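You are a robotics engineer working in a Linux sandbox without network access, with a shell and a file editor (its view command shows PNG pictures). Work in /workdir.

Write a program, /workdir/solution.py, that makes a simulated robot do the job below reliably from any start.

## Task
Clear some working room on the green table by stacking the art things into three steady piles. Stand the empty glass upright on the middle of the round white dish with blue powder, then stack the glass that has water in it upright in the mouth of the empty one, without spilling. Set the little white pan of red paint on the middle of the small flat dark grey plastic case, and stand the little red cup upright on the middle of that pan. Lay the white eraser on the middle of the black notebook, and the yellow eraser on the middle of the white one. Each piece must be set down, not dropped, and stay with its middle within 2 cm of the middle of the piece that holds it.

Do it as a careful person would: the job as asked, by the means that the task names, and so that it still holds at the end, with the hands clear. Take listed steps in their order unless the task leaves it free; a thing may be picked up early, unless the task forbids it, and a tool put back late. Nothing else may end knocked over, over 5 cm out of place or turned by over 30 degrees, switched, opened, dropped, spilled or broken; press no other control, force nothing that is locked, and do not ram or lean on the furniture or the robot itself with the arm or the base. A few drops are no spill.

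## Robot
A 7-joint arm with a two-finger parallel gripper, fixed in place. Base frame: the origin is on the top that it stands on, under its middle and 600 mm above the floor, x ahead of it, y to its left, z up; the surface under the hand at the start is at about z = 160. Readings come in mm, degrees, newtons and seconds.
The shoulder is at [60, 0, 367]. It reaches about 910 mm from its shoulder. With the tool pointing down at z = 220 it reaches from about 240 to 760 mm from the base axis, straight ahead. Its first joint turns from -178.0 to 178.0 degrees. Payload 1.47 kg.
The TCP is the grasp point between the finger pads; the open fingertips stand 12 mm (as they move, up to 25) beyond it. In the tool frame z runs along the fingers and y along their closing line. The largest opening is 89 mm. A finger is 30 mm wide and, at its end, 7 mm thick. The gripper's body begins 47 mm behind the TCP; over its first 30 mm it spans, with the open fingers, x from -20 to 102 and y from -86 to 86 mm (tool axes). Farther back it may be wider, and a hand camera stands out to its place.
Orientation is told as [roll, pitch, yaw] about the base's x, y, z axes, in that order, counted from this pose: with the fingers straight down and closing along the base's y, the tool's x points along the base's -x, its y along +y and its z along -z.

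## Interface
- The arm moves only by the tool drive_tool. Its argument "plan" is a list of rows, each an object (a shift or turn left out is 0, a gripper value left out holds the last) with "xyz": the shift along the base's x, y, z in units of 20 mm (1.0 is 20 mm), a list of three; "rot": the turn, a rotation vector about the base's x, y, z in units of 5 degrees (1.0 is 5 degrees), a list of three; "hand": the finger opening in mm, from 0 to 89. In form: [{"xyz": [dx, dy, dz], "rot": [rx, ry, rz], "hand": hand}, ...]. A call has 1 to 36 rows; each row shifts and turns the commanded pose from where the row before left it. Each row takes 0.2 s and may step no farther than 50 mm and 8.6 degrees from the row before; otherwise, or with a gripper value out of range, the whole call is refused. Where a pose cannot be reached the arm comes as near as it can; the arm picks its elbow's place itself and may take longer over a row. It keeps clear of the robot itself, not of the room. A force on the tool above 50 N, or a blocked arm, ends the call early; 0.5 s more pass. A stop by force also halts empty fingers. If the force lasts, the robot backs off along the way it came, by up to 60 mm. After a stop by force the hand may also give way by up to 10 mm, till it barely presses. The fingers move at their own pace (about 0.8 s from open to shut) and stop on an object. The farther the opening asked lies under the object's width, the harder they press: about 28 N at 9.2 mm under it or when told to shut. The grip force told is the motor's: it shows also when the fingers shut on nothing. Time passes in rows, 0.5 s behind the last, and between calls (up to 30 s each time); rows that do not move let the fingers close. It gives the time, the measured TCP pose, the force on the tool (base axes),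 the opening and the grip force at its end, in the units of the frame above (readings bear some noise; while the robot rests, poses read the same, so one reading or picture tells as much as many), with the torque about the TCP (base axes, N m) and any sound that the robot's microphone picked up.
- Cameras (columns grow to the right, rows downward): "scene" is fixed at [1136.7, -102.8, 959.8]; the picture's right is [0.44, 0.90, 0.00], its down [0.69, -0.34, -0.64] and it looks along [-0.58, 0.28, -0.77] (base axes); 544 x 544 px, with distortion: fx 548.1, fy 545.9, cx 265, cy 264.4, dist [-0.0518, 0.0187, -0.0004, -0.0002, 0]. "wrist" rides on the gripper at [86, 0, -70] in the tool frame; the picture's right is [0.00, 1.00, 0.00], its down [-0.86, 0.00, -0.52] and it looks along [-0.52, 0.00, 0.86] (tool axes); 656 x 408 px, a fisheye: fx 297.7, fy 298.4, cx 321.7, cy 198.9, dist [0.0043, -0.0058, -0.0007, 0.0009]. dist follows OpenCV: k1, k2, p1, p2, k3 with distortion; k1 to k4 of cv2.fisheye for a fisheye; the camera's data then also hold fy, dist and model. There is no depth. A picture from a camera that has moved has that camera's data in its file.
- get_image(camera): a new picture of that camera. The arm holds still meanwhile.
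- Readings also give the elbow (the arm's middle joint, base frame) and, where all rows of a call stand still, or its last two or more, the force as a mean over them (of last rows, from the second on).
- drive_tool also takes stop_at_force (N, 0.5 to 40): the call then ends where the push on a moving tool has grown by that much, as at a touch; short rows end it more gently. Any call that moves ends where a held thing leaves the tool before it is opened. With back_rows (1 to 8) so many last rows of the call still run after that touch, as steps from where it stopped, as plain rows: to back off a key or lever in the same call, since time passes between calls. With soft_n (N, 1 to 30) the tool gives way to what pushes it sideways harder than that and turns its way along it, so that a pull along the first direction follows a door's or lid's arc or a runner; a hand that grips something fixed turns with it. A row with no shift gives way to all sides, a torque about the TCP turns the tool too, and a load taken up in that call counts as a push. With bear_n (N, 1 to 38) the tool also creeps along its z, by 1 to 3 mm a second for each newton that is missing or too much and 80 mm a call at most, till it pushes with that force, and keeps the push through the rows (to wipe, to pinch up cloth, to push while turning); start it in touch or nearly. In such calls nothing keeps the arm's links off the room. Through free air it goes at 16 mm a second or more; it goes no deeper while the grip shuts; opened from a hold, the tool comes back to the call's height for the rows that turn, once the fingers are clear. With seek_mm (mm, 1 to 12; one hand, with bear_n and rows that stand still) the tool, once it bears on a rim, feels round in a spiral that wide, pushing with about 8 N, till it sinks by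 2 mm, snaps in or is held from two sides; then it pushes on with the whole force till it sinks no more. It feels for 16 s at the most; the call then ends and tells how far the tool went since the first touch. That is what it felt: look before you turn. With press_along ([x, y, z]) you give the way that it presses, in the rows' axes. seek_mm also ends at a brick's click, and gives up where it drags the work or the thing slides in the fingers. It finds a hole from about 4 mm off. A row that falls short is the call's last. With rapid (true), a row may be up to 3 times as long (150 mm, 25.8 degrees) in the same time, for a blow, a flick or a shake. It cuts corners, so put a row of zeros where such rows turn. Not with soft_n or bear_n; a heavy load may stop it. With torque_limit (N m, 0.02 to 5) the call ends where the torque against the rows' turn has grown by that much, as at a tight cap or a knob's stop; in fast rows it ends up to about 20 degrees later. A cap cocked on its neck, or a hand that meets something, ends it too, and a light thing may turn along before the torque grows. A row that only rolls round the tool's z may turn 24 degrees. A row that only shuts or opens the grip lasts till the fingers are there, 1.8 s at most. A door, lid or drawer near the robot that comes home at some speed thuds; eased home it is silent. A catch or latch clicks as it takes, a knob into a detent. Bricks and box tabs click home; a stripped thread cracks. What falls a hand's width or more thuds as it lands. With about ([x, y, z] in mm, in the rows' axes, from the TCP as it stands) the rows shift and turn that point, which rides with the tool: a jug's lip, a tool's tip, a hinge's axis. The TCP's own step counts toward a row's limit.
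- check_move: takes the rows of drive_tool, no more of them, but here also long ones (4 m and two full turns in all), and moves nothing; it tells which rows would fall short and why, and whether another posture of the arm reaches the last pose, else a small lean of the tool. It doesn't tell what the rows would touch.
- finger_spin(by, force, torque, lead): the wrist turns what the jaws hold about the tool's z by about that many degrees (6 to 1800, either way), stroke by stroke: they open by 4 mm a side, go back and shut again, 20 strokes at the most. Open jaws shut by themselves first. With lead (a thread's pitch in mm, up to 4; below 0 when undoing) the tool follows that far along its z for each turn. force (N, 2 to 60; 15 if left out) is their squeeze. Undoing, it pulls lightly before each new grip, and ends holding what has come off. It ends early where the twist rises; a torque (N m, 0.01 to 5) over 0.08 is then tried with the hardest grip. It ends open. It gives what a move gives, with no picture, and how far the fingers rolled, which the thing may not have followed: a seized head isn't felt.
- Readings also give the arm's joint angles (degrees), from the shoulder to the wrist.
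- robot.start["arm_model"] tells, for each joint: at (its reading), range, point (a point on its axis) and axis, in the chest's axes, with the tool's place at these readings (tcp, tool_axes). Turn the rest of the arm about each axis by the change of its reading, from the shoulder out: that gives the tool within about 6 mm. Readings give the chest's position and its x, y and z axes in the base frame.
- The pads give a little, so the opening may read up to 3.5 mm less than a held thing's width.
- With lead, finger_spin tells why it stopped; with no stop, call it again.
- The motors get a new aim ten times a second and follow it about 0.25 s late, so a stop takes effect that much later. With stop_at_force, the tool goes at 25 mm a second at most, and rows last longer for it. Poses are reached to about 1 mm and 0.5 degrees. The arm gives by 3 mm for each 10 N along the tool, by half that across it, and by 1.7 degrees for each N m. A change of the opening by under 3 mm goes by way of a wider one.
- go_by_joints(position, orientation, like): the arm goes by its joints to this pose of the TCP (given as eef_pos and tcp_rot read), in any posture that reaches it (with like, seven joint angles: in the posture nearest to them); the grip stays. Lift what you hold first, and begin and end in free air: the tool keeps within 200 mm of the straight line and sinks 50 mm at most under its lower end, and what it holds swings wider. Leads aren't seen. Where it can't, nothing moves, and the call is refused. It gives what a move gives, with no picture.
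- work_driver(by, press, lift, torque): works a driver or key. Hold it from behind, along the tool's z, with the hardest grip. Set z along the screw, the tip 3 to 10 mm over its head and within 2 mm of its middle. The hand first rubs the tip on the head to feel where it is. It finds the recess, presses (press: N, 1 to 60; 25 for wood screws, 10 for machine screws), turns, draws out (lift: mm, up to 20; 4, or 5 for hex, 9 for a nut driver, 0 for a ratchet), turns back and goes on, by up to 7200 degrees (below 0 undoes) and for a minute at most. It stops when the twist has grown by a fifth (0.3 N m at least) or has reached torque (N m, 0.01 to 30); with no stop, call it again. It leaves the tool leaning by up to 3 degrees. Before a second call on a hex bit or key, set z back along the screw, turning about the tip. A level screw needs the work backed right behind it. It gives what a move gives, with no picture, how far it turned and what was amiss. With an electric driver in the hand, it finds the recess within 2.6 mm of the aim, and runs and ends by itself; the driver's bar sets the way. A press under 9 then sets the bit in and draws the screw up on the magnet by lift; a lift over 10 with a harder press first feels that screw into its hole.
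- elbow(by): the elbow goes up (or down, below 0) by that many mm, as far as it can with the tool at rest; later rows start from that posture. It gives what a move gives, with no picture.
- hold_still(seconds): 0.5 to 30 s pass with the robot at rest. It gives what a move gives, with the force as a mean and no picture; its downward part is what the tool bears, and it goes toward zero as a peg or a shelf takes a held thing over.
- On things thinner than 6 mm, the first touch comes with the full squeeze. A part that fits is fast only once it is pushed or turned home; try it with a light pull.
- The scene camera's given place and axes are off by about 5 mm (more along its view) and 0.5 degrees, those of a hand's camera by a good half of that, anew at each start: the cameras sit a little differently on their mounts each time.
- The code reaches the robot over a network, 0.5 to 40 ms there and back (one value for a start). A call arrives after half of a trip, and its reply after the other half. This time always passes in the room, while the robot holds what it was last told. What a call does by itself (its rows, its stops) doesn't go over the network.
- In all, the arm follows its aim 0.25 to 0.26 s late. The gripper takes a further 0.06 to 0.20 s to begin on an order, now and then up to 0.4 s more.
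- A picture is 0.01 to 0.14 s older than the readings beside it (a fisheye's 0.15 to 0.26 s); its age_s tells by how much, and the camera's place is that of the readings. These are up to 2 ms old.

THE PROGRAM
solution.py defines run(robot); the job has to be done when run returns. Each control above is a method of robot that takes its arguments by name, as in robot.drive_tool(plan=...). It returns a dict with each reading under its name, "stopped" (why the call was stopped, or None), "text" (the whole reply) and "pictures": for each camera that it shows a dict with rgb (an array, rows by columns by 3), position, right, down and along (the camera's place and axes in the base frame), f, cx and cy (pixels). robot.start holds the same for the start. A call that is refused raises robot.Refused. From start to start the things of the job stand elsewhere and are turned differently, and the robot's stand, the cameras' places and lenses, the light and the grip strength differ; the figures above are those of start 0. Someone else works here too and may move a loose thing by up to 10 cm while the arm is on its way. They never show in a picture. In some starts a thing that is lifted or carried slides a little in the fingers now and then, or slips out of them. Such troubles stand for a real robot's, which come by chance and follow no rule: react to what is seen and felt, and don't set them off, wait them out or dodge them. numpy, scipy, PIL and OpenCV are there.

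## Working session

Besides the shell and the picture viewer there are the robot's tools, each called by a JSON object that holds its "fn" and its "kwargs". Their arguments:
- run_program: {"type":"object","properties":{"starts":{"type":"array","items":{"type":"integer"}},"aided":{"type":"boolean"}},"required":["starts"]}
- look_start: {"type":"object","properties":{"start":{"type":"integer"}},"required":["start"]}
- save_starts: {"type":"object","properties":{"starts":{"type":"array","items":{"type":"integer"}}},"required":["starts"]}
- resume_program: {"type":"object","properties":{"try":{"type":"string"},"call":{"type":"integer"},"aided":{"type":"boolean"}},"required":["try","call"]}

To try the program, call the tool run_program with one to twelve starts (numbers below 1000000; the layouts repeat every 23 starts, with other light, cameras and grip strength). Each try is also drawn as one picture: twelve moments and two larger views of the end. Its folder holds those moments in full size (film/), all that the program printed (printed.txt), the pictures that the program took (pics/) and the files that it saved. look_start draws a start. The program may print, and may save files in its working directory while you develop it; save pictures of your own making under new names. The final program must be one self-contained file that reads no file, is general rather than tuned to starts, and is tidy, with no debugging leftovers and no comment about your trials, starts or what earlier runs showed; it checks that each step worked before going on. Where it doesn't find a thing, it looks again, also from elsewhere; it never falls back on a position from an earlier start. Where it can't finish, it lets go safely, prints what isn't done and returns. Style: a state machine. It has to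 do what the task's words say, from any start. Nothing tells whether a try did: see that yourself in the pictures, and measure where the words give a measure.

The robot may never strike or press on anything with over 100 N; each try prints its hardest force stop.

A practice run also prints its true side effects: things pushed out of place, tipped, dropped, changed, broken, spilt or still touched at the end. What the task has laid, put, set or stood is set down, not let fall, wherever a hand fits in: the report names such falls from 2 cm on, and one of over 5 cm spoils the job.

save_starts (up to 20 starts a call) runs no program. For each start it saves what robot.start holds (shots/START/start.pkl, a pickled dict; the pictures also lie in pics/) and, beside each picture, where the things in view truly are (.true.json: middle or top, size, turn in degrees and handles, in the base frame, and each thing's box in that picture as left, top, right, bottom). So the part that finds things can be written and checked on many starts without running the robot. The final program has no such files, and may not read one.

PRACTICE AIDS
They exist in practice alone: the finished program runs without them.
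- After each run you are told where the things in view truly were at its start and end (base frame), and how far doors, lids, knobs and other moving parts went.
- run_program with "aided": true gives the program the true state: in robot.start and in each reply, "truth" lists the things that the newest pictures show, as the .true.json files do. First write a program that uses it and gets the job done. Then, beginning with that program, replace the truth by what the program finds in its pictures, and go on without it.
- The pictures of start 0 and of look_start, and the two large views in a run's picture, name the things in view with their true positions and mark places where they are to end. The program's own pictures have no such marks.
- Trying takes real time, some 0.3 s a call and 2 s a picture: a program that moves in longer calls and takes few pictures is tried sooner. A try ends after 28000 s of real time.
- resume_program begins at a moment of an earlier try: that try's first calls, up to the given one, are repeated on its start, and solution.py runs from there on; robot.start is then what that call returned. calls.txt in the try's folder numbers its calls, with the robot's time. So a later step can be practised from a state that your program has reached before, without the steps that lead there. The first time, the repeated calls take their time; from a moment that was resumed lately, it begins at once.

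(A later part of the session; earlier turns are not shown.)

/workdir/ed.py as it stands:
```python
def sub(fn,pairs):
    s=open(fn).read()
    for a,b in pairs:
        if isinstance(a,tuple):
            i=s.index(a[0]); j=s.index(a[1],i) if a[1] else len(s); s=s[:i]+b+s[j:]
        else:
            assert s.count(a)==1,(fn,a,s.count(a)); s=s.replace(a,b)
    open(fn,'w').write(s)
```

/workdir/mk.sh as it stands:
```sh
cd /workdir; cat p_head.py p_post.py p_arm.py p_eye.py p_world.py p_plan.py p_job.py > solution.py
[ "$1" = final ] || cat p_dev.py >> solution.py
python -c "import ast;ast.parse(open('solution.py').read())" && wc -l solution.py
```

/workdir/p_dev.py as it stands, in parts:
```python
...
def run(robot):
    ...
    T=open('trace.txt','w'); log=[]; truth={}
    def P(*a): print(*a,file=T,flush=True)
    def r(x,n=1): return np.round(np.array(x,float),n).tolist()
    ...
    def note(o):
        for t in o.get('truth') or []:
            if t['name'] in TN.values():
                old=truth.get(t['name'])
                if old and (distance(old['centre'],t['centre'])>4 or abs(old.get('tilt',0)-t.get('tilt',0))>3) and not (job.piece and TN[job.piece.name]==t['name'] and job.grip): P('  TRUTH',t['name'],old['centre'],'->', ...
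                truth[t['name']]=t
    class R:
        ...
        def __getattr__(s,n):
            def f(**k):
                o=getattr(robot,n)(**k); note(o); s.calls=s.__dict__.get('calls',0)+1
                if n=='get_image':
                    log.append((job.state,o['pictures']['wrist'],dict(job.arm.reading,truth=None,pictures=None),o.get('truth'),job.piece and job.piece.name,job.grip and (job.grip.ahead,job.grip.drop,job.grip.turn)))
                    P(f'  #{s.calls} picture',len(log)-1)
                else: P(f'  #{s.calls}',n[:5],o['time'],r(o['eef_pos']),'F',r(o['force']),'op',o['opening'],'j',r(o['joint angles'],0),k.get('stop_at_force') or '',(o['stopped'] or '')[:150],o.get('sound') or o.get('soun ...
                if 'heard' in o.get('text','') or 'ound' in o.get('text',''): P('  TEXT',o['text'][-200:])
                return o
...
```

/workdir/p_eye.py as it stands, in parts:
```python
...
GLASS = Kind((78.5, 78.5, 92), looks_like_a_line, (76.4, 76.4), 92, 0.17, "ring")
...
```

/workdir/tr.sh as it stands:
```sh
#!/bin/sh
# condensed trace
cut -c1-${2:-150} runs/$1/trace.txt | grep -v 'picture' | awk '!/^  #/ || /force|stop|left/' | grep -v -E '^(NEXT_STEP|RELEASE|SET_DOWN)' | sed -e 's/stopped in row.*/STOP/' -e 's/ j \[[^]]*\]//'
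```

{"fn": "run_program", "kwargs": {"starts": [128,129,130,133,137,126,116,118,122,136,119,135], "aided": true}}

```text
start 128: the program ran to its end; ended at 341 s after 138 calls; force stops 0; side effects: none; picture: runs/017_start128/film.png
truly, at the start (base frame, mm): spare glass middle [695.0, 353.0, 206.0], turned 16.0 degrees; chalk powder dish middle [839.0, 232.0, 165.0], turned -68.0 degrees; water glass middle [936.0, -85.0, 206.0], turned 135.0 degrees; watercolour pan middle [399.0, 122.0, 166.0], turned -86.0 degrees; chalk case middle [543.0, 317.0, 165.0], turned -40.0 degrees; mixing cup middle [727.0, 253.0, 170.0], turned -178.0 degrees; sleeved eraser middle [624.0, 176.0, 166.0], turned 180.0 degrees; notebook middle [517.0, 488.0, 167.0], turned -87.0 degrees; soft art eraser middle [430.0, 228.0, 166.0], turned 180.0 degrees
truly, at the end (base frame, mm): spare glass middle [840.0, 233.0, 215.0], turned 3.0 degrees; chalk powder dish middle [839.0, 232.0, 165.0], turned -68.0 degrees; water glass middle [839.0, 233.0, 288.0], turned 158.0 degrees; watercolour pan middle [543.0, 319.0, 178.0], turned 141.0 degrees; chalk case middle [543.0, 317.0, 165.0], turned -40.0 degrees; mixing cup middle [545.0, 318.0, 193.0], turned -32.0 degrees; sleeved eraser middle [519.0, 486.0, 179.0], turned -177.0 degrees; notebook middle [517.0, 488.0, 167.0], turned -87.0 degrees; soft art eraser middle [519.0, 487.0, 191.0], turned -177.0 degrees; electric pencil sharpener plug middle [450.0, 45.0, 175.0], turned 180.0 degrees; electric pencil sharpener cord middle [545.0, 84.0, 168.0]; light box power button middle [445.0, -45.0, 182.0], slid to -0.0 (shut 0.0, open 2.0); chalk case lid middle [543.0, 317.0, 171.0], turned to -0.0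 degrees (shut 0.0, open 140.0); electric pencil sharpener middle [700.0, 55.0, 216.0], turned 180.0 degrees; shavings drawer middle [700.0, 77.0, 186.0], turned 180.0 degrees
truly, parts that move: light box power button slides from 0 (shut) to 2 (open) mm: -0 at the start, -0 to -0 on the way, -0 at the end; chalk case lid turns from 0 (shut) to 140 (open) degrees: -0 at the start, -0 to -0 on the way, -0 at the end
All three piles stand.
pics 38 real 756 cpu 78

start 129: the program ran to its end; ended at 300 s after 127 calls; force stops 0; side effects: none; picture: runs/017_start129/film.png
truly, at the start (base frame, mm): spare glass middle [584.0, 286.0, 206.0], turned 175.0 degrees; chalk powder dish middle [879.0, 236.0, 165.0], turned 23.0 degrees; water glass middle [720.0, 237.0, 206.0], turned 84.0 degrees; watercolour pan middle [446.0, 203.0, 166.0], turned -151.0 degrees; chalk case middle [556.0, 158.0, 165.0], turned -7.0 degrees; mixing cup middle [482.0, 331.0, 170.0], turned 157.0 degrees; sleeved eraser middle [677.0, 153.0, 166.0], turned 180.0 degrees; notebook middle [506.0, 498.0, 167.0], turned 76.0 degrees; soft art eraser middle [388.0, 287.0, 166.0], turned 180.0 degrees; chalk case lid middle [556.0, 158.0, 171.0], turned to -0.0 degrees (shut 0.0, open 140.0); electric pencil sharpener plug middle [450.0, 45.0, 175.0], turned 180.0 degrees; electric pencil sharpener cord middle [545.0, 84.0, 168.0]; electric pencil sharpener middle [700.0, 55.0, 216.0], turned 180.0 degrees; light box power button middle [445.0, -45.0, 182.0], slid to -0.0 (shut 0.0, open 2.0); shavings drawer middle [700.0, 77.0, 186.0], turned 180.0 degrees
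truly, at the end (base frame, mm): spare glass middle [882.0, 237.0, 215.0], turned 168.0 degrees; chalk powder dish middle [879.0, 236.0, 165.0], turned 23.0 degrees; water glass middle [882.0, 237.0, 289.0], turned 80.0 degrees; watercolour pan middle [556.0, 158.0, 178.0], turned 174.0 degrees; chalk case middle [556.0, 158.0, 165.0], turned -7.0 degrees; mixing cup middle [557.0, 160.0, 193.0], turned 177.0 degrees; sleeved eraser middle [506.0, 501.0, 179.0], turned -14.0 degrees; notebook middle [506.0, 498.0, 167.0], turned 76.0 degrees; soft art eraser middle [504.0, 502.0, 191.0], turned 165.0 degrees; electric pencil sharpener plug middle [450.0, 45.0, 175.0], turned 180.0 degrees; chalk case lid middle [556.0, 158.0, 171.0], turned to -0.0 degrees (shut 0.0, open 140.0); electric pencil sharpener cord middle [545.0, 84.0, 168.0]; light box power button middle [445.0, -45.0, 182.0], slid to -0.0 (shut 0.0, open 2.0); electric pencil sharpener middle [700.0, 55.0, 216.0], turned 180.0 degrees; shavings drawer middle [700.0, 77.0, 186.0], turned 180.0 degrees
truly, parts that move: chalk case lid turns from 0 (shut) to 140 (open) degrees: -0 at the start, -0 to -0 on the way, -0 at the end; light box power button slides from 0 (shut) to 2 (open) mm: -0 at the start, -0 to -0 on the way, -0 at the end
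All three piles stand.
pics 32 real 672 cpu 75

start 130: the program ran to its end; ended at 310 s after 127 calls; force stops 0; side effects: none; picture: runs/017_start130/film.png
truly, at the start (base frame, mm): spare glass middle [784.0, 344.0, 206.0], turned -15.0 degrees; chalk powder dish middle [740.0, 220.0, 165.0], turned 180.0 degrees; water glass middle [951.0, -80.0, 206.0], turned -137.0 degrees; watercolour pan middle [463.0, 290.0, 166.0], turned -165.0 degrees; chalk case middle [566.0, 287.0, 165.0], turned -54.0 degrees; mixing cup middle [402.0, 132.0, 170.0], turned -61.0 degrees; sleeved eraser middle [587.0, 212.0, 166.0], turned 180.0 degrees; notebook middle [495.0, 472.0, 167.0], turned 37.0 degrees; soft art eraser middle [405.0, 243.0, 166.0], turned 180.0 degrees; chalk case lid middle [566.0, 287.0, 171.0], turned to -0.0 degrees (shut 0.0, open 140.0); electric pencil sharpener plug middle [450.0, 45.0, 175.0], turned 180.0 degrees; electric pencil sharpener cord middle [545.0, 84.0, 168.0]; electric pencil sharpener middle [700.0, 55.0, 216.0], turned 180.0 degrees
truly, at the end (base frame, mm): spare glass middle [742.0, 219.0, 215.0], turned -28.0 degrees; chalk powder dish middle [740.0, 220.0, 165.0], turned 180.0 degrees; water glass middle [742.0, 219.0, 288.0], turned -114.0 degrees; watercolour pan middle [566.0, 285.0, 178.0], turned 126.0 degrees; chalk case middle [566.0, 287.0, 165.0], turned -54.0 degrees; mixing cup middle [568.0, 286.0, 193.0], turned -48.0 degrees; sleeved eraser middle [500.0, 474.0, 179.0], turned 127.0 degrees; notebook middle [495.0, 472.0, 167.0], turned 37.0 degrees; soft art eraser middle [499.0, 472.0, 191.0], turned -54.0 degrees; electric pencil sharpener plug middle [450.0, 45.0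, 175.0], turned 180.0 degrees; electric pencil sharpener cord middle [545.0, 84.0, 168.0]; chalk case lid middle [566.0, 287.0, 171.0], turned to -0.0 degrees (shut 0.0, open 140.0); light box power button middle [445.0, -45.0, 182.0], slid to -0.0 (shut 0.0, open 2.0); electric pencil sharpener middle [700.0, 55.0, 216.0], turned 180.0 degrees; shavings drawer middle [700.0, 77.0, 186.0], turned 180.0 degrees
truly, parts that move: chalk case lid turns from 0 (shut) to 140 (open) degrees: -0 at the start, -0 to -0 on the way, -0 at the end; light box power button slides from 0 (shut) to 2 (open) mm: -0 at the start, -0 to -0 on the way, -0 at the end
All three piles stand.
pics 32 real 715 cpu 74

start 133: the program ran to its end; ended at 289 s after 125 calls; force stops 0; side effects: none; picture: runs/017_start133/film.png
truly, at the start (base frame, mm): spare glass middle [726.0, 288.0, 206.0], turned 104.0 degrees; chalk powder dish middle [860.0, 310.0, 165.0], turned -79.0 degrees; water glass middle [922.0, -25.0, 206.0], turned -173.0 degrees; watercolour pan middle [499.0, 293.0, 166.0], turned -28.0 degrees; chalk case middle [671.0, 197.0, 165.0], turned 154.0 degrees; mixing cup middle [487.0, 220.0, 170.0], turned 23.0 degrees; sleeved eraser middle [586.0, 181.0, 166.0], turned 180.0 degrees; notebook middle [460.0, 469.0, 167.0], turned 143.0 degrees; soft art eraser middle [420.0, 146.0, 166.0], turned 180.0 degrees; light box power button middle [445.0, -45.0, 182.0], slid to -0.0 (shut 0.0, open 2.0); light box middle [610.0, -185.0, 171.0], turned 180.0 degrees; electric pencil sharpener plug middle [450.0, 45.0, 175.0], turned 180.0 degrees; spray bottle trigger middle [142.0, -196.0, 225.0], turned to -0.0 degrees (shut 0.0, open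 20.0); electric pencil sharpener cord middle [545.0, 84.0, 168.0]; electric pencil sharpener middle [700.0, 55.0, 216.0], turned 180.0 degrees; glue cap middle [260.0, -70.0, 76.0], turned 180.0 degrees
truly, at the end (base frame, mm): spare glass middle [860.0, 312.0, 215.0], turned 102.0 degrees; chalk powder dish middle [860.0, 310.0, 165.0], turned -79.0 degrees; water glass middle [861.0, 312.0, 288.0], turned -149.0 degrees; watercolour pan middle [671.0, 198.0, 178.0], turned -24.0 degrees; chalk case middle [671.0, 197.0, 165.0], turned 154.0 degrees; mixing cup middle [672.0, 199.0, 193.0], turned -21.0 degrees; sleeved eraser middle [458.0, 474.0, 179.0], turned -128.0 degrees; notebook middle [460.0, 469.0, 167.0], turned 143.0 degrees; soft art eraser middle [458.0, 475.0, 191.0], turned -129.0 degrees; electric pencil sharpener plug middle [450.0, 45.0, 175.0], turned 180.0 degrees; electric pencil sharpener cord middle [545.0, 84.0, 168.0]; light box power button middle [445.0, -45.0, 182.0], slid to -0.0 (shut 0.0, open 2.0); chalk case lid middle [671.0, 197.0, 171.0], turned to -0.0 degrees (shut 0.0, open 140.0); electric pencil sharpener middle [700.0, 55.0, 216.0], turned 180.0 degrees; shavings drawer middle [700.0, 77.0, 186.0], turned 180.0 degrees
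truly, parts that move: light box power button slides from 0 (shut) to 2 (open) mm: -0 at the start, -0 to -0 on the way, -0 at the end; spray bottle trigger turns from 0 (shut) to 20 (open) degrees: -0 at the start, -0 to -0 on the way, -0 at the end; chalk case lid turns from 0 (shut) to 140 (open) degrees: -0 at the start, -0 to -0 on the way, -0 at the end
All three piles stand.
pics 32 real 678 cpu 65

start 137: the program ran to its end; ended at 341 s after 144 calls; force stops 0; side effects: none; picture: runs/017_start137/film.png
truly, at the start (base frame, mm): spare glass middle [753.0, 292.0, 206.0], turned -21.0 degrees; chalk powder dish middle [881.0, 187.0, 165.0], turned 11.0 degrees; water glass middle [846.0, 23.0, 206.0], turned 153.0 degrees; watercolour pan middle [489.0, 241.0, 166.0], turned 178.0 degrees; chalk case middle [566.0, 252.0, 165.0], turned 107.0 degrees; mixing cup middle [397.0, 174.0, 170.0], turned 139.0 degrees; sleeved eraser middle [638.0, 192.0, 166.0], turned 180.0 degrees; notebook middle [519.0, 460.0, 167.0], turned 9.0 degrees; soft art eraser middle [530.0, 109.0, 166.0], turned 180.0 degrees; chalk case lid middle [566.0, 252.0, 171.0], turned to -0.0 degrees (shut 0.0, open 140.0)
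truly, at the end (base frame, mm): spare glass middle [881.0, 186.0, 215.0], turned -31.0 degrees; chalk powder dish middle [881.0, 187.0, 165.0], turned 11.0 degrees; water glass middle [881.0, 186.0, 289.0], turned 165.0 degrees; watercolour pan middle [567.0, 252.0, 178.0], turned 105.0 degrees; chalk case middle [566.0, 252.0, 165.0], turned 107.0 degrees; mixing cup middle [569.0, 251.0, 193.0], turned -70.0 degrees; sleeved eraser middle [523.0, 461.0, 179.0], turned -81.0 degrees; notebook middle [519.0, 460.0, 167.0], turned 9.0 degrees; soft art eraser middle [522.0, 462.0, 191.0], turned 99.0 degrees; chalk case lid middle [566.0, 252.0, 171.0], turned to -0.0 degrees (shut 0.0, open 140.0); electric pencil sharpener plug middle [450.0, -5.0, 175.0], turned 180.0 degrees; electric pencil sharpener cord middle [545.0, 34.0, 168.0]; light box power button middle [445.0, -95.0, 182.0], slid to -0.0 (shut 0.0, open 2.0); electric pencil sharpener middle [700.0, 5.0, 216.0], turned 180.0 degrees
truly, parts that move: chalk case lid turns from 0 (shut) to 140 (open) degrees: -0 at the start, -0 to -0 on the way, -0 at the end; light box power button slides from 0 (shut) to 2 (open) mm: -0 at the start, -0 to -0 on the way, -0 at the end
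TAKE: the fingers met something 3 mm short of the glass of water
TAKE: the fingers did not close on the paint pan
All three piles stand.
pics 35 real 743 cpu 76

start 126: the program ran to its end; ended at 313 s after 130 calls; force stops 0; side effects: none; picture: runs/017_start126/film.png
truly, at the start (base frame, mm): spare glass middle [829.0, 336.0, 206.0], turned 179.0 degrees; chalk powder dish middle [672.0, 310.0, 165.0], turned 175.0 degrees; water glass middle [873.0, 139.0, 206.0], turned -155.0 degrees; watercolour pan middle [386.0, 237.0, 166.0], turned -108.0 degrees; chalk case middle [561.0, 296.0, 165.0], turned 0.0 degrees; mixing cup middle [404.0, 128.0, 170.0], turned -154.0 degrees; sleeved eraser middle [539.0, 199.0, 166.0], turned 180.0 degrees; notebook middle [495.0, 440.0, 167.0], turned -90.0 degrees; soft art eraser middle [640.0, 157.0, 166.0], turned 180.0 degrees; electric pencil sharpener plug middle [450.0, 45.0, 175.0], turned 180.0 degrees; chalk case lid middle [561.0, 296.0, 171.0], turned to -0.0 degrees (shut 0.0, open 140.0); electric pencil sharpener cord middle [545.0, 84.0, 168.0]
truly, at the end (base frame, mm): spare glass middle [673.0, 311.0, 215.0], turned -178.0 degrees; chalk powder dish middle [672.0, 310.0, 165.0], turned 175.0 degrees; water glass middle [673.0, 311.0, 288.0], turned -128.0 degrees; watercolour pan middle [559.0, 295.0, 178.0], turned 0.0 degrees; chalk case middle [561.0, 296.0, 165.0], turned 0.0 degrees; mixing cup middle [557.0, 294.0, 193.0], turned -2.0 degrees; sleeved eraser middle [494.0, 438.0, 179.0], turned 180.0 degrees; notebook middle [495.0, 440.0, 167.0], turned -90.0 degrees; soft art eraser middle [494.0, 439.0, 191.0], turned -180.0 degrees; electric pencil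 sharpener plug middle [450.0, 45.0, 175.0], turned 180.0 degrees; electric pencil sharpener cord middle [545.0, 84.0, 168.0]; light box power button middle [445.0, -45.0, 182.0], slid to -0.0 (shut 0.0, open 2.0); chalk case lid middle [561.0, 296.0, 171.0], turned to -0.0 degrees (shut 0.0, open 140.0); electric pencil sharpener middle [700.0, 55.0, 216.0], turned 180.0 degrees; wad of shavings middle [686.0, 84.0, 174.0], turned 180.0 degrees; shavings drawer middle [700.0, 77.0, 186.0], turned 180.0 degrees
truly, parts that move: chalk case lid turns from 0 (shut) to 140 (open) degrees: -0 at the start, -0 to -0 on the way, -0 at the end; light box power button slides from 0 (shut) to 2 (open) mm: -0 at the start, -0 to -0 on the way, -0 at the end
All three piles stand.
pics 32 real 724 cpu 73

start 116: the program ran to its end; ended at 309 s after 130 calls; force stops 0; side effects: none; picture: runs/017_start116/film.png
truly, at the start (base frame, mm): spare glass middle [880.0, 271.0, 206.0], turned 162.0 degrees; chalk powder dish middle [740.0, 170.0, 165.0], turned 180.0 degrees; water glass middle [908.0, 113.0, 206.0], turned -135.0 degrees; watercolour pan middle [469.0, 100.0, 166.0], turned -40.0 degrees; chalk case middle [646.0, 125.0, 165.0], turned 15.0 degrees; mixing cup middle [499.0, 183.0, 170.0], turned 107.0 degrees; sleeved eraser middle [666.0, 245.0, 166.0], turned 180.0 degrees; notebook middle [461.0, 399.0, 167.0], turned 65.0 degrees; soft art eraser middle [404.0, 54.0, 167.0], turned 180.0 degrees
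truly, at the end (base frame, mm): spare glass middle [743.0, 171.0, 215.0], turned 157.0 degrees; chalk powder dish middle [740.0, 170.0, 165.0], turned 180.0 degrees; water glass middle [743.0, 171.0, 289.0], turned -129.0 degrees; watercolour pan middle [648.0, 123.0, 178.0], turned 61.0 degrees; chalk case middle [646.0, 125.0, 165.0], turned 15.0 degrees; mixing cup middle [650.0, 122.0, 193.0], turned 62.0 degrees; sleeved eraser middle [464.0, 401.0, 179.0], turned 155.0 degrees; notebook middle [461.0, 399.0, 167.0], turned 65.0 degrees; soft art eraser middle [464.0, 404.0, 191.0], turned -25.0 degrees; electric pencil sharpener plug middle [450.0, -5.0, 175.0], turned 180.0 degrees; electric pencil sharpener cord middle [545.0, 34.0, 168.0]; chalk case lid middle [646.0, 125.0, 171.0], turned to -0.0 degrees (shut 0.0, open 140.0); light box power button middle [445.0, -95.0, 182.0], slid to -0.0 (shut 0.0, open 2.0); electric pencil sharpener middle [700.0, 5.0, 216.0], turned 180.0 degrees; shavings drawer middle [700.0, 27.0, 186.0], turned 180.0 degrees
truly, parts that move: chalk case lid turns from 0 (shut) to 140 (open) degrees: -0 at the start, -0 to -0 on the way, -0 at the end; light box power button slides from 0 (shut) to 2 (open) mm: -0 at the start, -0 to -0 on the way, -0 at the end
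All three piles stand.
pics 32 real 744 cpu 78

start 118: the program ran to its end; ended at 309 s after 130 calls; force stops 0; side effects: none; picture: runs/017_start118/film.png
truly, at the start (base frame, mm): spare glass middle [806.0, 337.0, 206.0], turned 32.0 degrees; chalk powder dish middle [728.0, 202.0, 165.0], turned -115.0 degrees; water glass middle [853.0, 45.0, 206.0], turned -147.0 degrees; watercolour pan middle [421.0, 175.0, 166.0], turned -66.0 degrees; chalk case middle [580.0, 281.0, 165.0], turned 105.0 degrees; mixing cup middle [446.0, 276.0, 170.0], turned 56.0 degrees; sleeved eraser middle [574.0, 159.0, 166.0], turned 180.0 degrees; notebook middle [494.0, 460.0, 167.0], turned -28.0 degrees; soft art eraser middle [421.0, 109.0, 166.0], turned 180.0 degrees; light box power button middle [445.0, -45.0, 182.0], slid to -0.0 (shut 0.0, open 2.0); electric pencil sharpener plug middle [450.0, 45.0, 175.0], turned 180.0 degrees; light box middle [610.0, -185.0, 171.0], turned 180.0 degrees; electric pencil sharpener cord middle [545.0, 84.0, 168.0]; spray bottle trigger middle [142.0, -196.0, 225.0], turned to -0.0 degrees (shut 0.0, open 20.0); electric pencil sharpener middle [700.0, 55.0, 216.0], turned 180.0 degrees; glue cap middle [260.0, -70.0, 76.0], turned 180.0 degrees
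truly, at the end (base frame, mm): spare glass middle [727.0, 202.0, 215.0], turned 4.0 degrees; chalk powder dish middle [728.0, 202.0, 165.0], turned -115.0 degrees; water glass middle [728.0, 202.0, 288.0], turned -144.0 degrees; watercolour pan middle [581.0, 281.0, 178.0], turned -75.0 degrees; chalk case middle [580.0, 281.0, 165.0], turned 105.0 degrees; mixing cup middle [582.0, 282.0, 193.0], turned 104.0 degrees; sleeved eraser middle [499.0, 457.0, 179.0], turned 62.0 degrees; notebook middle [494.0, 460.0, 167.0], turned -28.0 degrees; soft art eraser middle [501.0, 456.0, 191.0], turned -136.0 degrees; electric pencil sharpener plug middle [450.0, 45.0, 175.0], turned -180.0 degrees; electric pencil sharpener cord middle [546.0, 84.0, 169.0]; chalk case lid middle [580.0, 281.0, 171.0], turned to -0.0 degrees (shut 0.0, open 140.0); light box power button middle [445.0, -45.0, 182.0], slid to -0.0 (shut 0.0, open 2.0); electric pencil sharpener middle [700.0, 55.0, 216.0], turned 180.0 degrees; shavings drawer middle [700.0, 77.0, 186.0], turned 180.0 degrees
truly, parts that move: light box power button slides from 0 (shut) to 2 (open) mm: -0 at the start, -0 to -0 on the way, -0 at the end; spray bottle trigger turns from 0 (shut) to 20 (open) degrees: -0 at the start, -0 to -0 on the way, -0 at the end; chalk case lid turns from 0 (shut) to 140 (open) degrees: -0 at the start, -0 to -0 on the way, -0 at the end
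All three piles stand.
pics 32 real 730 cpu 78

start 122: the program ran to its end; ended at 321 s after 132 calls; force stops 0; side effects: none; picture: runs/017_start122/film.png
truly, at the start (base frame, mm): spare glass middle [680.0, 310.0, 206.0], turned 180.0 degrees; chalk powder dish middle [740.0, 170.0, 165.0], turned 180.0 degrees; water glass middle [907.0, 110.0, 206.0], turned 172.0 degrees; watercolour pan middle [391.0, 75.0, 166.0], turned -165.0 degrees; chalk case middle [568.0, 272.0, 165.0], turned 138.0 degrees; mixing cup middle [497.0, 309.0, 170.0], turned -79.0 degrees; sleeved eraser middle [530.0, 184.0, 166.0], turned 180.0 degrees; notebook middle [692.0, 451.0, 167.0], turned -88.0 degrees; soft art eraser middle [538.0, 114.0, 166.0], turned 180.0 degrees; light box power button middle [445.0, -95.0, 182.0], slid to -0.0 (shut 0.0, open 2.0); electric pencil sharpener plug middle [450.0, -5.0, 175.0], turned 180.0 degrees; electric pencil sharpener cord middle [545.0, 34.0, 168.0]; spray bottle trigger middle [142.0, -246.0, 225.0], turned to -0.0 degrees (shut 0.0, open 20.0); electric pencil sharpener middle [700.0, 5.0, 216.0], turned 180.0 degrees; light box middle [610.0, -235.0, 171.0], turned 180.0 degrees; glue cap middle [260.0, -120.0, 76.0], turned 180.0 degrees
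truly, at the end (base frame, mm): spare glass middle [740.0, 173.0, 215.0], turned 167.0 degrees; chalk powder dish middle [740.0, 170.0, 165.0], turned 180.0 degrees; water glass middle [740.0, 173.0, 289.0], turned 178.0 degrees; watercolour pan middle [567.0, 271.0, 178.0], turned -42.0 degrees; chalk case middle [568.0, 272.0, 165.0], turned 138.0 degrees; mixing cup middle [568.0, 272.0, 193.0], turned 137.0 degrees; sleeved eraser middle [695.0, 450.0, 179.0], turned -178.0 degrees; notebook middle [692.0, 451.0, 167.0], turned -88.0 degrees; soft art eraser middle [696.0, 450.0, 191.0], turned -12.0 degrees; electric pencil sharpener plug middle [450.0, -5.0, 175.0], turned 180.0 degrees; electric pencil sharpener cord middle [545.0, 34.0, 168.0]; chalk case lid middle [568.0, 272.0, 171.0], turned to -0.0 degrees (shut 0.0, open 140.0); light box power button middle [445.0, -95.0, 182.0], slid to -0.0 (shut 0.0, open 2.0); electric pencil sharpener middle [700.0, 5.0, 216.0], turned 180.0 degrees; shavings drawer middle [700.0, 27.0, 186.0], turned 180.0 degrees
truly, parts that move: light box power button slides from 0 (shut) to 2 (open) mm: -0 at the start, -0 to -0 on the way, -0 at the end; spray bottle trigger turns from 0 (shut) to 20 (open) degrees: -0 at the start, -0 to -0 on the way, -0 at the end; chalk case lid turns from 0 (shut) to 140 (open) degrees: -0 at the start, -0 to -0 on the way, -0 at the end
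All three piles stand.
pics 32 real 718 cpu 72

start 136: the program ran to its end; ended at 290 s after 126 calls; force stops 0; side effects: none; picture: runs/017_start136/film.png
truly, at the start (base frame, mm): spare glass middle [680.0, 310.0, 206.0], turned 180.0 degrees; chalk powder dish middle [817.0, 272.0, 165.0], turned 115.0 degrees; water glass middle [809.0, 79.0, 206.0], turned -3.0 degrees; watercolour pan middle [456.0, 261.0, 166.0], turned 20.0 degrees; chalk case middle [595.0, 266.0, 165.0], turned 146.0 degrees; mixing cup middle [570.0, 124.0, 170.0], turned -146.0 degrees; sleeved eraser middle [604.0, 207.0, 166.0], turned 180.0 degrees; notebook middle [598.0, 492.0, 167.0], turned 95.0 degrees; soft art eraser middle [520.0, 279.0, 166.0], turned 180.0 degrees; electric pencil sharpener plug middle [450.0, -5.0, 175.0], turned 180.0 degrees; light box power button middle [445.0, -95.0, 182.0], slid to -0.0 (shut 0.0, open 2.0); electric pencil sharpener cord middle [545.0, 34.0, 168.0]; electric pencil sharpener middle [700.0, 5.0, 216.0], turned 180.0 degrees; shavings drawer middle [700.0, 27.0, 186.0], turned 180.0 degrees; glue cap middle [260.0, -120.0, 76.0], turned 180.0 degrees; spray bottle trigger middle [142.0, -246.0, 225.0], turned to -0.0 degrees (shut 0.0, open 20.0)
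truly, at the end (base frame, mm): spare glass middle [818.0, 272.0, 215.0], turned 174.0 degrees; chalk powder dish middle [817.0, 272.0, 165.0], turned 115.0 degrees; water glass middle [818.0, 272.0, 288.0], turned 15.0 degrees; watercolour pan middle [596.0, 266.0, 178.0], turned -33.0 degrees; chalk case middle [595.0, 266.0, 165.0], turned 146.0 degrees; mixing cup middle [598.0, 266.0, 193.0], turned 148.0 degrees; sleeved eraser middle [598.0, 495.0, 179.0], turned -175.0 degrees; notebook middle [598.0, 492.0, 167.0], turned 95.0 degrees; soft art eraser middle [597.0, 495.0, 191.0], turned -174.0 degrees; electric pencil sharpener plug middle [450.0, -5.0, 175.0], turned 180.0 degrees; electric pencil sharpener cord middle [545.0, 34.0, 168.0]; chalk case lid middle [595.0, 266.0, 171.0], turned to -0.0 degrees (shut 0.0, open 140.0); electric pencil sharpener middle [700.0, 5.0, 216.0], turned 180.0 degrees; light box power button middle [445.0, -95.0, 182.0], slid to -0.0 (shut 0.0, open 2.0); shavings drawer middle [700.0, 27.0, 186.0], turned 180.0 degrees
truly, parts that move: light box power button slides from 0 (shut) to 2 (open) mm: -0 at the start, -0 to -0 on the way, -0 at the end; spray bottle trigger turns from 0 (shut) to 20 (open) degrees: -0 at the start, -0 to -0 on the way, -0 at the end; chalk case lid turns from 0 (shut) to 140 (open) degrees: -0 at the start, -0 to -0 on the way, -0 at the end
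All three piles stand.
pics 32 real 649 cpu 70

start 119: the program ran to its end; ended at 297 s after 126 calls; force stops 0; side effects: none; picture: runs/017_start119/film.png
truly, at the start (base frame, mm): spare glass middle [639.0, 261.0, 206.0], turned 115.0 degrees; chalk powder dish middle [806.0, 322.0, 165.0], turned -138.0 degrees; water glass middle [862.0, 69.0, 206.0], turned -173.0 degrees; watercolour pan middle [392.0, 294.0, 166.0], turned -94.0 degrees; chalk case middle [534.0, 313.0, 165.0], turned -128.0 degrees; mixing cup middle [458.0, 209.0, 170.0], turned -179.0 degrees; sleeved eraser middle [619.0, 159.0, 166.0], turned 180.0 degrees; notebook middle [471.0, 519.0, 167.0], turned 52.0 degrees; soft art eraser middle [400.0, 144.0, 166.0], turned 180.0 degrees; electric pencil sharpener plug middle [450.0, 45.0, 175.0], turned 180.0 degrees; light box power button middle [445.0, -45.0, 182.0], slid to -0.0 (shut 0.0, open 2.0); electric pencil sharpener cord middle [545.0, 84.0, 168.0]; electric pencil sharpener middle [700.0, 55.0, 216.0], turned 180.0 degrees
truly, at the end (base frame, mm): spare glass middle [807.0, 324.0, 215.0], turned 114.0 degrees; chalk powder dish middle [806.0, 322.0, 165.0], turned -138.0 degrees; water glass middle [807.0, 324.0, 289.0], turned -155.0 degrees; watercolour pan middle [535.0, 313.0, 178.0], turned -129.0 degrees; chalk case middle [534.0, 313.0, 165.0], turned -128.0 degrees; mixing cup middle [536.0, 315.0, 193.0], turned -125.0 degrees; sleeved eraser middle [474.0, 520.0, 179.0], turned 142.0 degrees; notebook middle [471.0, 519.0, 167.0], turned 52.0 degrees; soft art eraser middle [475.0, 521.0, 191.0], turned -39.0 degrees; electric pencil sharpener plug middle [450.0, 45.0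, 175.0], turned 180.0 degrees; electric pencil sharpener cord middle [545.0, 84.0, 168.0]; light box power button middle [445.0, -45.0, 182.0], slid to -0.0 (shut 0.0, open 2.0); electric pencil sharpener middle [700.0, 55.0, 216.0], turned 180.0 degrees; chalk case lid middle [534.0, 313.0, 171.0], turned to -0.0 degrees (shut 0.0, open 140.0); shavings drawer middle [700.0, 77.0, 186.0], turned 180.0 degrees
truly, parts that move: light box power button slides from 0 (shut) to 2 (open) mm: -0 at the start, -0 to -0 on the way, -0 at the end; chalk case lid turns from 0 (shut) to 140 (open) degrees: -0 at the start, -0 to -0 on the way, -0 at the end
All three piles stand.
pics 32 real 673 cpu 70

start 135: the program ran to its end; ended at 312 s after 130 calls; force stops 0; side effects: none; picture: runs/017_start135/film.png
truly, at the start (base frame, mm): spare glass middle [680.0, 360.0, 206.0], turned 180.0 degrees; chalk powder dish middle [819.0, 274.0, 165.0], turned -123.0 degrees; water glass middle [913.0, -42.0, 206.0], turned 111.0 degrees; watercolour pan middle [607.0, 268.0, 166.0], turned -150.0 degrees; chalk case middle [540.0, 300.0, 165.0], turned 180.0 degrees; mixing cup middle [530.0, 173.0, 170.0], turned -21.0 degrees; sleeved eraser middle [754.0, 149.0, 166.0], turned 180.0 degrees; notebook middle [555.0, 528.0, 167.0], turned 179.0 degrees; soft art eraser middle [388.0, 121.0, 166.0], turned 180.0 degrees; light box power button middle [445.0, -45.0, 182.0], slid to -0.0 (shut 0.0, open 2.0); electric pencil sharpener plug middle [450.0, 45.0, 175.0], turned 180.0 degrees; spray bottle trigger middle [142.0, -196.0, 225.0], turned to -0.0 degrees (shut 0.0, open 20.0); light box middle [610.0, -185.0, 171.0], turned 180.0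 degrees
truly, at the end (base frame, mm): spare glass middle [820.0, 271.0, 215.0], turned 168.0 degrees; chalk powder dish middle [819.0, 274.0, 165.0], turned -123.0 degrees; water glass middle [820.0, 271.0, 288.0], turned 134.0 degrees; watercolour pan middle [540.0, 301.0, 178.0], turned -180.0 degrees; chalk case middle [540.0, 300.0, 165.0], turned 180.0 degrees; mixing cup middle [542.0, 301.0, 193.0], turned 3.0 degrees; sleeved eraser middle [551.0, 528.0, 179.0], turned -106.0 degrees; notebook middle [555.0, 528.0, 167.0], turned 179.0 degrees; soft art eraser middle [552.0, 529.0, 191.0], turned -105.0 degrees; electric pencil sharpener plug middle [450.0, 45.0, 175.0], turned 180.0 degrees; electric pencil sharpener cord middle [545.0, 84.0, 168.0]; chalk case lid middle [540.0, 300.0, 171.0], turned to -0.0 degrees (shut 0.0, open 140.0); light box power button middle [445.0, -45.0, 182.0], slid to -0.0 (shut 0.0, open 2.0); electric pencil sharpener middle [700.0, 55.0, 216.0], turned 180.0 degrees; shavings drawer middle [700.0, 77.0, 186.0], turned 180.0 degrees
truly, parts that move: light box power button slides from 0 (shut) to 2 (open) mm: -0 at the start, -0 to -0 on the way, -0 at the end; spray bottle trigger turns from 0 (shut) to 20 (open) degrees: -0 at the start, -0 to -0 on the way, -0 at the end; chalk case lid turns from 0 (shut) to 140 (open) degrees: -0 at the start, -0 to -0 on the way, -0 at the end
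All three piles stand.
pics 33 real 726 cpu 78
```

```bash
cd /workdir && cp solution.py v/sol_017.py && sh tr.sh 017_start137 170 | sed -n 18,75p; grep -h -E 'miss' runs/017_*/trace.txt | awk '{printf "%s ",$2} NR%6==0{print ""}'; grep -h TRUTH runs/017_*/trace.txt | head -20
```

```text
  sight empty glass True [882.9, 186.9] 169.0 err [0.9, 0.9] scores [0.81]
  sight dish True [882.6, 186.8] 160.0 err [1.6, -0.2] scores [0.49]
APPROACH glass of water
  sight glass of water True [847.2, 23.9] 160.0 err [1.2, 0.9] scores [0.93, 0.26]
TAKE glass of water
  plan [847.2, 23.9, 239.0, 21.7, 45.0] w 78.5 open 89.0 ahead 0 turn 0 room [2.0]
  #37 drive 105.2 [848.0, 23.2, 241.9] F [0.6, -0.1, 0.7] op 88.5 3.0 STOP
  SETBACK the fingers met something 3 mm short of the glass of water
RECOVER glass of water
APPROACH glass of water
  sight glass of water True [846.9, 23.4] 160.0 err [0.9, 0.4] scores [0.92, 0.24]
TAKE glass of water
  plan [846.9, 23.4, 239.0, 1.7, 40.0] w 78.5 open 89.0 ahead 0 turn 0 room [0.4]
CARRY glass of water
  sight empty glass True [883.9, 186.3] 169.0 err [1.9, 0.3] scores [0.68, 0.19]
  base [795.78, 167.6, 285.92] to holder [-88.09, -18.66] tilt [0.9, 0.2] ahead 1.3 drop 79.6
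NEST glass of water
  base [881.75, 187.16, 281.03] to holder [-1.15, 0.24] tilt [0.0, 0.0] ahead 0.3 drop 79.3
  base [885.45, 188.07, 266.21] to holder [2.55, 1.15] tilt [2.93, 0.82] ahead 3.2 drop 79.6
  base [884.95, 186.69, 266.21] to holder [2.06, -0.22] tilt [2.86, 0.7] ahead 3.0 drop 79.2
  #58 drive 147.0 [881.4, 185.7, 322.8] F [0.7, -0.5, -1.6] op 77.7 3.0 STOP
  miss 1.5
CHECK glass of water
  sight glass of water True [882.3, 186.3] 242.0 err [1.3, 0.3] scores [0.91, 0.17]
APPROACH paint pan
  sight paint pan True [489.6, 241.8] 160.0 err [0.6, 0.8] scores [0.65]
TAKE paint pan
  plan [489.6, 241.8, 187.7, 0.0, 0.0] w 32 open 48.0 ahead 0 turn 0 room [37.9]
  TRUTH watercolour pan [489.0, 241.0, 166.0] -> [427.0, 297.0, 166.0] tilt 0
  SETBACK the fingers did not close on the paint pan
RECOVER paint pan
APPROACH paint pan
  sight paint pan True [427.6, 298.8] 160.0 err [0.6, 1.8] scores [0.66]
  sight paint pan True [429.1, 297.3] 160.0 err [2.1, 0.3] scores [0.66]
TAKE paint pan
  plan [429.1, 297.3, 186.6, 102.0, 0.0] w 44 open 60.0 ahead 0 turn 90 room [25.9]
CARRY paint pan
  sight grey case True [567.1, 252.3] 160.0 err [1.1, 0.3] scores [0.88]
  #86 drive 208.2 [567.4, 252.0, 199.0] F [-0.3, 0.1, 0.5] op 44.2 3.0 STOP
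  miss 0.4
CHECK paint pan
  sight paint pan True [567.4, 253.0] 172.0 err [1.4, 1.0] scores [0.65]
APPROACH red cup
  sight red cup True [399.1, 173.8] 160.0 err [2.1, -0.2] scores [0.7]
TAKE red cup
  plan [399.1, 173.8, 192.1, -45.0, 0.0] w 39 open 55.0 ahead 0 turn 0 room [55.0]
CARRY red cup
  sight paint pan True [568.4, 252.5] 172.0 err [2.4, 0.5] scores [0.64]
  #101 drive 246.4 [568.2, 252.8, 214.7] F [0.5, -0.6, 0.9] op 37.1 3.0 STOP
  miss -0.4
CHECK red cup
  sight red cup True [570.7, 249.8] 183.0 err [1.7, -1.2] scores [0.73]
APPROACH white eraser
  sight white eraser True [639.1, 192.3] 160.0 err [1.1, 0.3] scores [0.91]
TAKE white eraser
  plan [639.1, 192.3, 188.0, -0.0, 0.0] w 24 open 40.0 ahead 0 turn 0 room [29.3]
CARRY white eraser
  sight notebook True [522.6, 461.8] 160.0 err [3.6, 1.8] scores [0.86]
0.5 0.8 0.5 -0.4 0.8 -0.2 
0.3 7.6 0.7 -0.6 -0.2 0.6 
0.0 7.6 0.7 -0.5 -0.6 0.0 
-0.1 7.6 0.1 -0.7 -0.2 0.6 
0.2 1.0 0.6 -0.9 0.7 0.8 
0.2 0.7 -0.7 -0.4 0.4 0.4 
0.2 0.5 0.2 -0.6 0.5 0.0 
0.5 1.5 0.6 0.3 0.6 -1.2 
0.6 7.2 0.6 -0.4 -0.2 0.7 
0.1 6.9 0.2 -0.8 0.3 0.2 
0.8 1.6 0.8 -0.7 0.4 -0.5 
0.1 1.5 0.4 -0.4 -1.2 -0.2 
  TRUTH spare glass [680.0, 360.0, 206.0] -> [610.0, 350.0, 206.0] tilt 0
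  TRUTH watercolour pan [489.0, 241.0, 166.0] -> [427.0, 297.0, 166.0] tilt 0
```

```bash
cd /workdir && for r in 017_start135 016_start85 016_start90; do echo == $r; grep -n -B9 -A7 TRUTH runs/$r/trace.txt | sed -e 's/ j \[[^]]*\]//' -e 's/ F \[[^]]*\]//' | cut -c1-130 | head -36; done
```

```text
== 017_start135
14-  #13 drive 19.9 [562.0, 472.8, 469.9] op 89.2   
15-  #14 picture 5
16-  mount [1.3, -0.4, -2.4] mid 23.3 160.0 [('dish', [1.0, 1.1]), ('grey case', [1.0, 1.1]), ('notebook', [-1.5, -0.9]), ('empty 
17-NEXT_STEP 
18-TELL_GLASSES empty glass
19-  #15 drive 55.2 [913.9, -41.8, 298.7] op 89.2   
20-  #16 picture 6
21-  sight glass of water True [912.9, -41.6] 160.0 err [-0.1, 0.4] scores [0.9]
22-  tint 0.059
23:  TRUTH spare glass [680.0, 360.0, 206.0] -> [610.0, 350.0, 206.0] tilt 0
24-  #17 drive 60.1 [680.9, 360.2, 298.5] op 89.2   
25-  #18 picture 7
26-  sight empty glass True [611.0, 350.6] 160.0 err [1.0, 0.6] scores [0.3, 0.25]
27-  #19 drive 62.5 [611.3, 350.7, 298.0] op 89.2   
28-  #20 picture 8
29-  sight empty glass True [609.8, 351.8] 160.0 err [-0.2, 1.8] scores [0.9]
30-  tint 0.001
== 016_start85
128-APPROACH red cup
129-  #75 drive 179.8 [530.3, 310.8, 257.1] op 58.2   
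130-  #76 drive 183.2 [521.2, 226.1, 254.9] op 58.2   
131-  #77 picture 20
132-  sight red cup True [519.1, 225.0] 160.0 err [0.1, -0.0] scores [0.83]
133-TAKE red cup
134-  plan [519.1, 225.0, 195.2, 18.0, 15.0] w 39 open 55.0 ahead 0 turn 0 room [24.9]
135-  #78 drive 185.6 [519.7, 226.0, 255.1] op 58.2   
136-  #79 drive 186.8 [519.7, 226.0, 255.1] op 54.8   
137:  TRUTH mixing cup [519.0, 225.0, 170.0] -> [461.0, 214.0, 170.0] tilt 0
138-  #80 drive 189.9 [520.1, 225.7, 213.5] op 54.8 3.0  
139-  #81 drive 193.2 [519.0, 225.5, 193.5] op 54.8 3.0  
140-  #82 drive 194.3 [519.0, 225.5, 193.4] op 30.1   
141-  #83 drive 195.4 [519.0, 225.6, 193.4] op 55.0   
142-  SETBACK the fingers did not close on the red cup
143-RECOVER red cup
144-  #84 drive 198.0 [519.4, 224.9, 255.0] op 55.0   
== 016_start90
123-NEXT_STEP paint pan
124-APPROACH red cup
125-  #71 drive 166.8 [571.6, 124.6, 251.9] op 45.8   
126-  #72 picture 20
127-  sight red cup True [570.2, 124.3] 160.0 err [0.2, 0.3] scores [0.8]
128-TAKE red cup
129-  plan [570.2, 124.3, 192.1, 33.0, 0.0] w 39 open 55.0 ahead 0 turn 0 room [27.2]
130-  #73 drive 169.0 [570.4, 124.3, 252.7] op 45.8   
131-  #74 drive 169.9 [570.1, 124.4, 252.5] op 55.0   
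132:  TRUTH mixing cup [570.0, 124.0, 170.0] -> [613.0, 159.0, 170.0] tilt 0
133-  #75 drive 172.8 [570.9, 123.1, 212.6] op 55.0 3.0  
134-  #76 drive 176.3 [570.1, 124.3, 191.7] op 55.0 3.0  
135-  #77 drive 177.4 [570.1, 124.3, 191.6] op 29.9   
136-  #78 drive 178.5 [570.1, 124.3, 191.6] op 55.5   
137-  SETBACK the fingers did not close on the red cup
138-RECOVER red cup
139-  #79 drive 181.0 [570.2, 124.4, 251.2] op 55.5   
```

```bash
cd /workdir && cp p_dev.py p_dev_plain.py && cat > t.py <<'EOF'
from ed import sub
sub('p_dev.py',[("""                o=getattr(robot,n)(**k); note(o);""","""                inj=n=='drive_tool' and job.state=='carry' and job.grip and job.piece.kind is not GLASS and job.piece not in dropped and len(k['plan'])>8
                if inj:
                    dropped.add(job.piece); cut=int(len(k['plan'])*rng.uniform(0.2,0.9))
                    robot.drive_tool(plan=k['plan'][:cut]); robot.drive_tool(plan=[{'hand':job.grip.width+6}]); k={'plan':[{'hand':job.grip.width-8.5}]}; P('  INJECT drop from',r(job.piece.foot))
                o=getattr(robot,n)(**k); o=dict(o,stopped='the held thing left the tool') if inj else o; note(o);"""),
("    def P(*a):","    dropped=set(); rng=np.random.default_rng(int(robot.start['pictures']['wrist']['rgb'].sum()))\n    def P(*a):")])
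EOF
python t.py && sh mk.sh
```

```text
1323 solution.py
```

{"fn": "run_program", "kwargs": {"starts": [140,143,147], "aided": true}}

```text
start 140: the program ran to its end; ended at 427 s after 193 calls; force stops 0; side effects: none; picture: runs/018_start140/film.png
truly, at the start (base frame, mm): spare glass middle [778.0, -297.0, 206.0], turned 148.0 degrees; chalk powder dish middle [688.0, -392.0, 165.0], turned -97.0 degrees; water glass middle [839.0, -426.0, 206.0], turned 146.0 degrees; watercolour pan middle [443.0, -175.0, 166.0], turned -178.0 degrees; chalk case middle [485.0, -269.0, 165.0], turned 40.0 degrees; mixing cup middle [573.0, -219.0, 170.0], turned 135.0 degrees; sleeved eraser middle [549.0, -291.0, 166.0], turned 135.0 degrees; notebook middle [677.0, -6.0, 167.0], turned 119.0 degrees; soft art eraser middle [533.0, -95.0, 166.0], turned 135.0 degrees; electric pencil sharpener plug middle [350.0, -286.0, 175.0], turned 135.0 degrees; light box power button middle [283.0, -346.0, 182.0], slid to -0.0 (shut 0.0, open 2.0); chalk case lid middle [485.0, -269.0, 171.0], turned to -0.0 degrees (shut 0.0, open 140.0); electric pencil sharpener cord middle [445.0, -326.0, 168.0]
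truly, at the end (base frame, mm): spare glass middle [690.0, -393.0, 215.0], turned 123.0 degrees; chalk powder dish middle [688.0, -392.0, 165.0], turned -97.0 degrees; water glass middle [690.0, -393.0, 288.0], turned 153.0 degrees; watercolour pan middle [494.0, -281.0, 177.0], turned -129.0 degrees; chalk case middle [485.0, -269.0, 165.0], turned 40.0 degrees; mixing cup middle [496.0, -277.0, 193.0], turned -131.0 degrees; sleeved eraser middle [677.0, -3.0, 179.0], turned -151.0 degrees; notebook middle [677.0, -6.0, 167.0], turned 119.0 degrees; soft art eraser middle [675.0, -5.0, 191.0], turned -150.0 degrees; electric pencil sharpener plug middle [350.0, -286.0, 175.0], turned 135.0 degrees; chalk case lid middle [485.0, -269.0, 171.0], turned to -0.0 degrees (shut 0.0, open 140.0); electric pencil sharpener cord middle [445.0, -326.0, 168.0]; light box power button middle [283.0, -346.0, 182.0], slid to -0.0 (shut 0.0, open 2.0); electric pencil sharpener middle [534.0, -456.0, 216.0], turned 135.0 degrees; shavings drawer middle [550.0, -440.0, 186.0], turned 135.0 degrees
truly, parts that move: light box power button slides from 0 (shut) to 2 (open) mm: -0 at the start, -0 to -0 on the way, -0 at the end; chalk case lid turns from 0 (shut) to 140 (open) degrees: -0 at the start, -0 to -0 on the way, -0 at the end
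CARRY: the paint pan slipped out of the fingers
CARRY: the red cup slipped out of the fingers
TAKE: the fingers did not close on the red cup
TAKE: the fingers did not close on the red cup
CARRY: the white eraser slipped out of the fingers
CARRY: the yellow eraser slipped out of the fingers
All three piles stand.
pics 41 real 711 cpu 86

start 143: the program ran to its end; ended at 418 s after 185 calls; force stops 0; side effects: none; picture: runs/018_start143/film.png
truly, at the start (base frame, mm): spare glass middle [680.0, 360.0, 206.0], turned 180.0 degrees; chalk powder dish middle [818.0, 243.0, 165.0], turned -40.0 degrees; water glass middle [931.0, 12.0, 206.0], turned -114.0 degrees; watercolour pan middle [393.0, 167.0, 166.0], turned -29.0 degrees; chalk case middle [638.0, 273.0, 165.0], turned 121.0 degrees; mixing cup middle [538.0, 300.0, 170.0], turned 101.0 degrees; sleeved eraser middle [640.0, 149.0, 166.0], turned 180.0 degrees; notebook middle [460.0, 463.0, 167.0], turned 113.0 degrees; soft art eraser middle [388.0, 250.0, 166.0], turned 180.0 degrees
truly, at the end (base frame, mm): spare glass middle [818.0, 243.0, 215.0], turned 167.0 degrees; chalk powder dish middle [818.0, 243.0, 165.0], turned -40.0 degrees; water glass middle [818.0, 243.0, 288.0], turned -98.0 degrees; watercolour pan middle [647.0, 269.0, 178.0], turned -75.0 degrees; chalk case middle [646.0, 277.0, 165.0], turned 107.0 degrees; mixing cup middle [648.0, 267.0, 193.0], turned -73.0 degrees; sleeved eraser middle [460.0, 465.0, 179.0], turned -157.0 degrees; notebook middle [460.0, 463.0, 167.0], turned 113.0 degrees; soft art eraser middle [458.0, 462.0, 191.0], turned -156.0 degrees; electric pencil sharpener plug middle [450.0, 45.0, 175.0], turned 180.0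 degrees; electric pencil sharpener cord middle [545.0, 84.0, 168.0]; light box power button middle [445.0, -45.0, 182.0], slid to -0.0 (shut 0.0, open 2.0); chalk case lid middle [646.0, 277.0, 171.0], turned to -0.0 degrees (shut 0.0, open 140.0); electric pencil sharpener middle [700.0, 55.0, 216.0], turned 180.0 degrees; shavings drawer middle [700.0, 77.0, 186.0], turned 180.0 degrees
truly, parts that move: light box power button slides from 0 (shut) to 2 (open) mm: -0 at the start, -0 to -0 on the way, -0 at the end; chalk case lid turns from 0 (shut) to 140 (open) degrees: -0 at the start, -0 to -0 on the way, -0 at the end
CARRY: the paint pan slipped out of the fingers
CARRY: the red cup slipped out of the fingers
CARRY: the white eraser slipped out of the fingers
CARRY: the yellow eraser slipped out of the fingers
All three piles stand.
pics 42 real 692 cpu 89

start 147: the program ran to its end; ended at 388 s after 183 calls; force stops 0; side effects: none; picture: runs/018_start147/film.png
truly, at the start (base frame, mm): spare glass middle [711.0, 324.0, 206.0], turned -53.0 degrees; chalk powder dish middle [845.0, 325.0, 165.0], turned 81.0 degrees; water glass middle [931.0, 136.0, 206.0], turned -179.0 degrees; watercolour pan middle [443.0, 187.0, 166.0], turned 121.0 degrees; chalk case middle [591.0, 324.0, 165.0], turned 159.0 degrees; mixing cup middle [390.0, 120.0, 170.0], turned 82.0 degrees; sleeved eraser middle [671.0, 212.0, 166.0], turned -180.0 degrees; notebook middle [446.0, 503.0, 167.0], turned -177.0 degrees; soft art eraser middle [393.0, 247.0, 166.0], turned -180.0 degrees; electric pencil sharpener plug middle [450.0, 45.0, 175.0], turned -180.0 degrees; chalk case lid middle [591.0, 324.0, 171.0], turned to -0.0 degrees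 (shut 0.0, open 140.0); electric pencil sharpener cord middle [545.0, 84.0, 168.0]
truly, at the end (base frame, mm): spare glass middle [844.0, 326.0, 215.0], turned -56.0 degrees; chalk powder dish middle [845.0, 325.0, 165.0], turned 81.0 degrees; water glass middle [845.0, 325.0, 288.0], turned -165.0 degrees; watercolour pan middle [591.0, 326.0, 178.0], turned 159.0 degrees; chalk case middle [591.0, 325.0, 165.0], turned 159.0 degrees; mixing cup middle [590.0, 328.0, 193.0], turned -22.0 degrees; sleeved eraser middle [444.0, 504.0, 179.0], turned 93.0 degrees; notebook middle [446.0, 503.0, 167.0], turned -177.0 degrees; soft art eraser middle [443.0, 504.0, 191.0], turned -89.0 degrees; electric pencil sharpener plug middle [450.0, 45.0, 175.0], turned -180.0 degrees; electric pencil sharpener cord middle [545.0, 84.0, 168.0]; light box power button middle [445.0, -45.0, 182.0], slid to -0.0 (shut 0.0, open 2.0); chalk case lid middle [591.0, 325.0, 171.0], turned to -0.0 degrees (shut 0.0, open 140.0); electric pencil sharpener middle [700.0, 55.0, 216.0], turned -180.0 degrees; shavings drawer middle [700.0, 78.0, 186.0], turned 180.0 degrees
truly, parts that move: chalk case lid turns from 0 (shut) to 140 (open) degrees: -0 at the start, -0 to -0 on the way, -0 at the end; light box power button slides from 0 (shut) to 2 (open) mm: -0 at the start, -0 to -0 on the way, -0 at the end
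CARRY: the paint pan slipped out of the fingers
CARRY: the red cup slipped out of the fingers
CARRY: the white eraser slipped out of the fingers
CARRY: the yellow eraser slipped out of the fingers
All three piles stand.
pics 40 real 645 cpu 78
```

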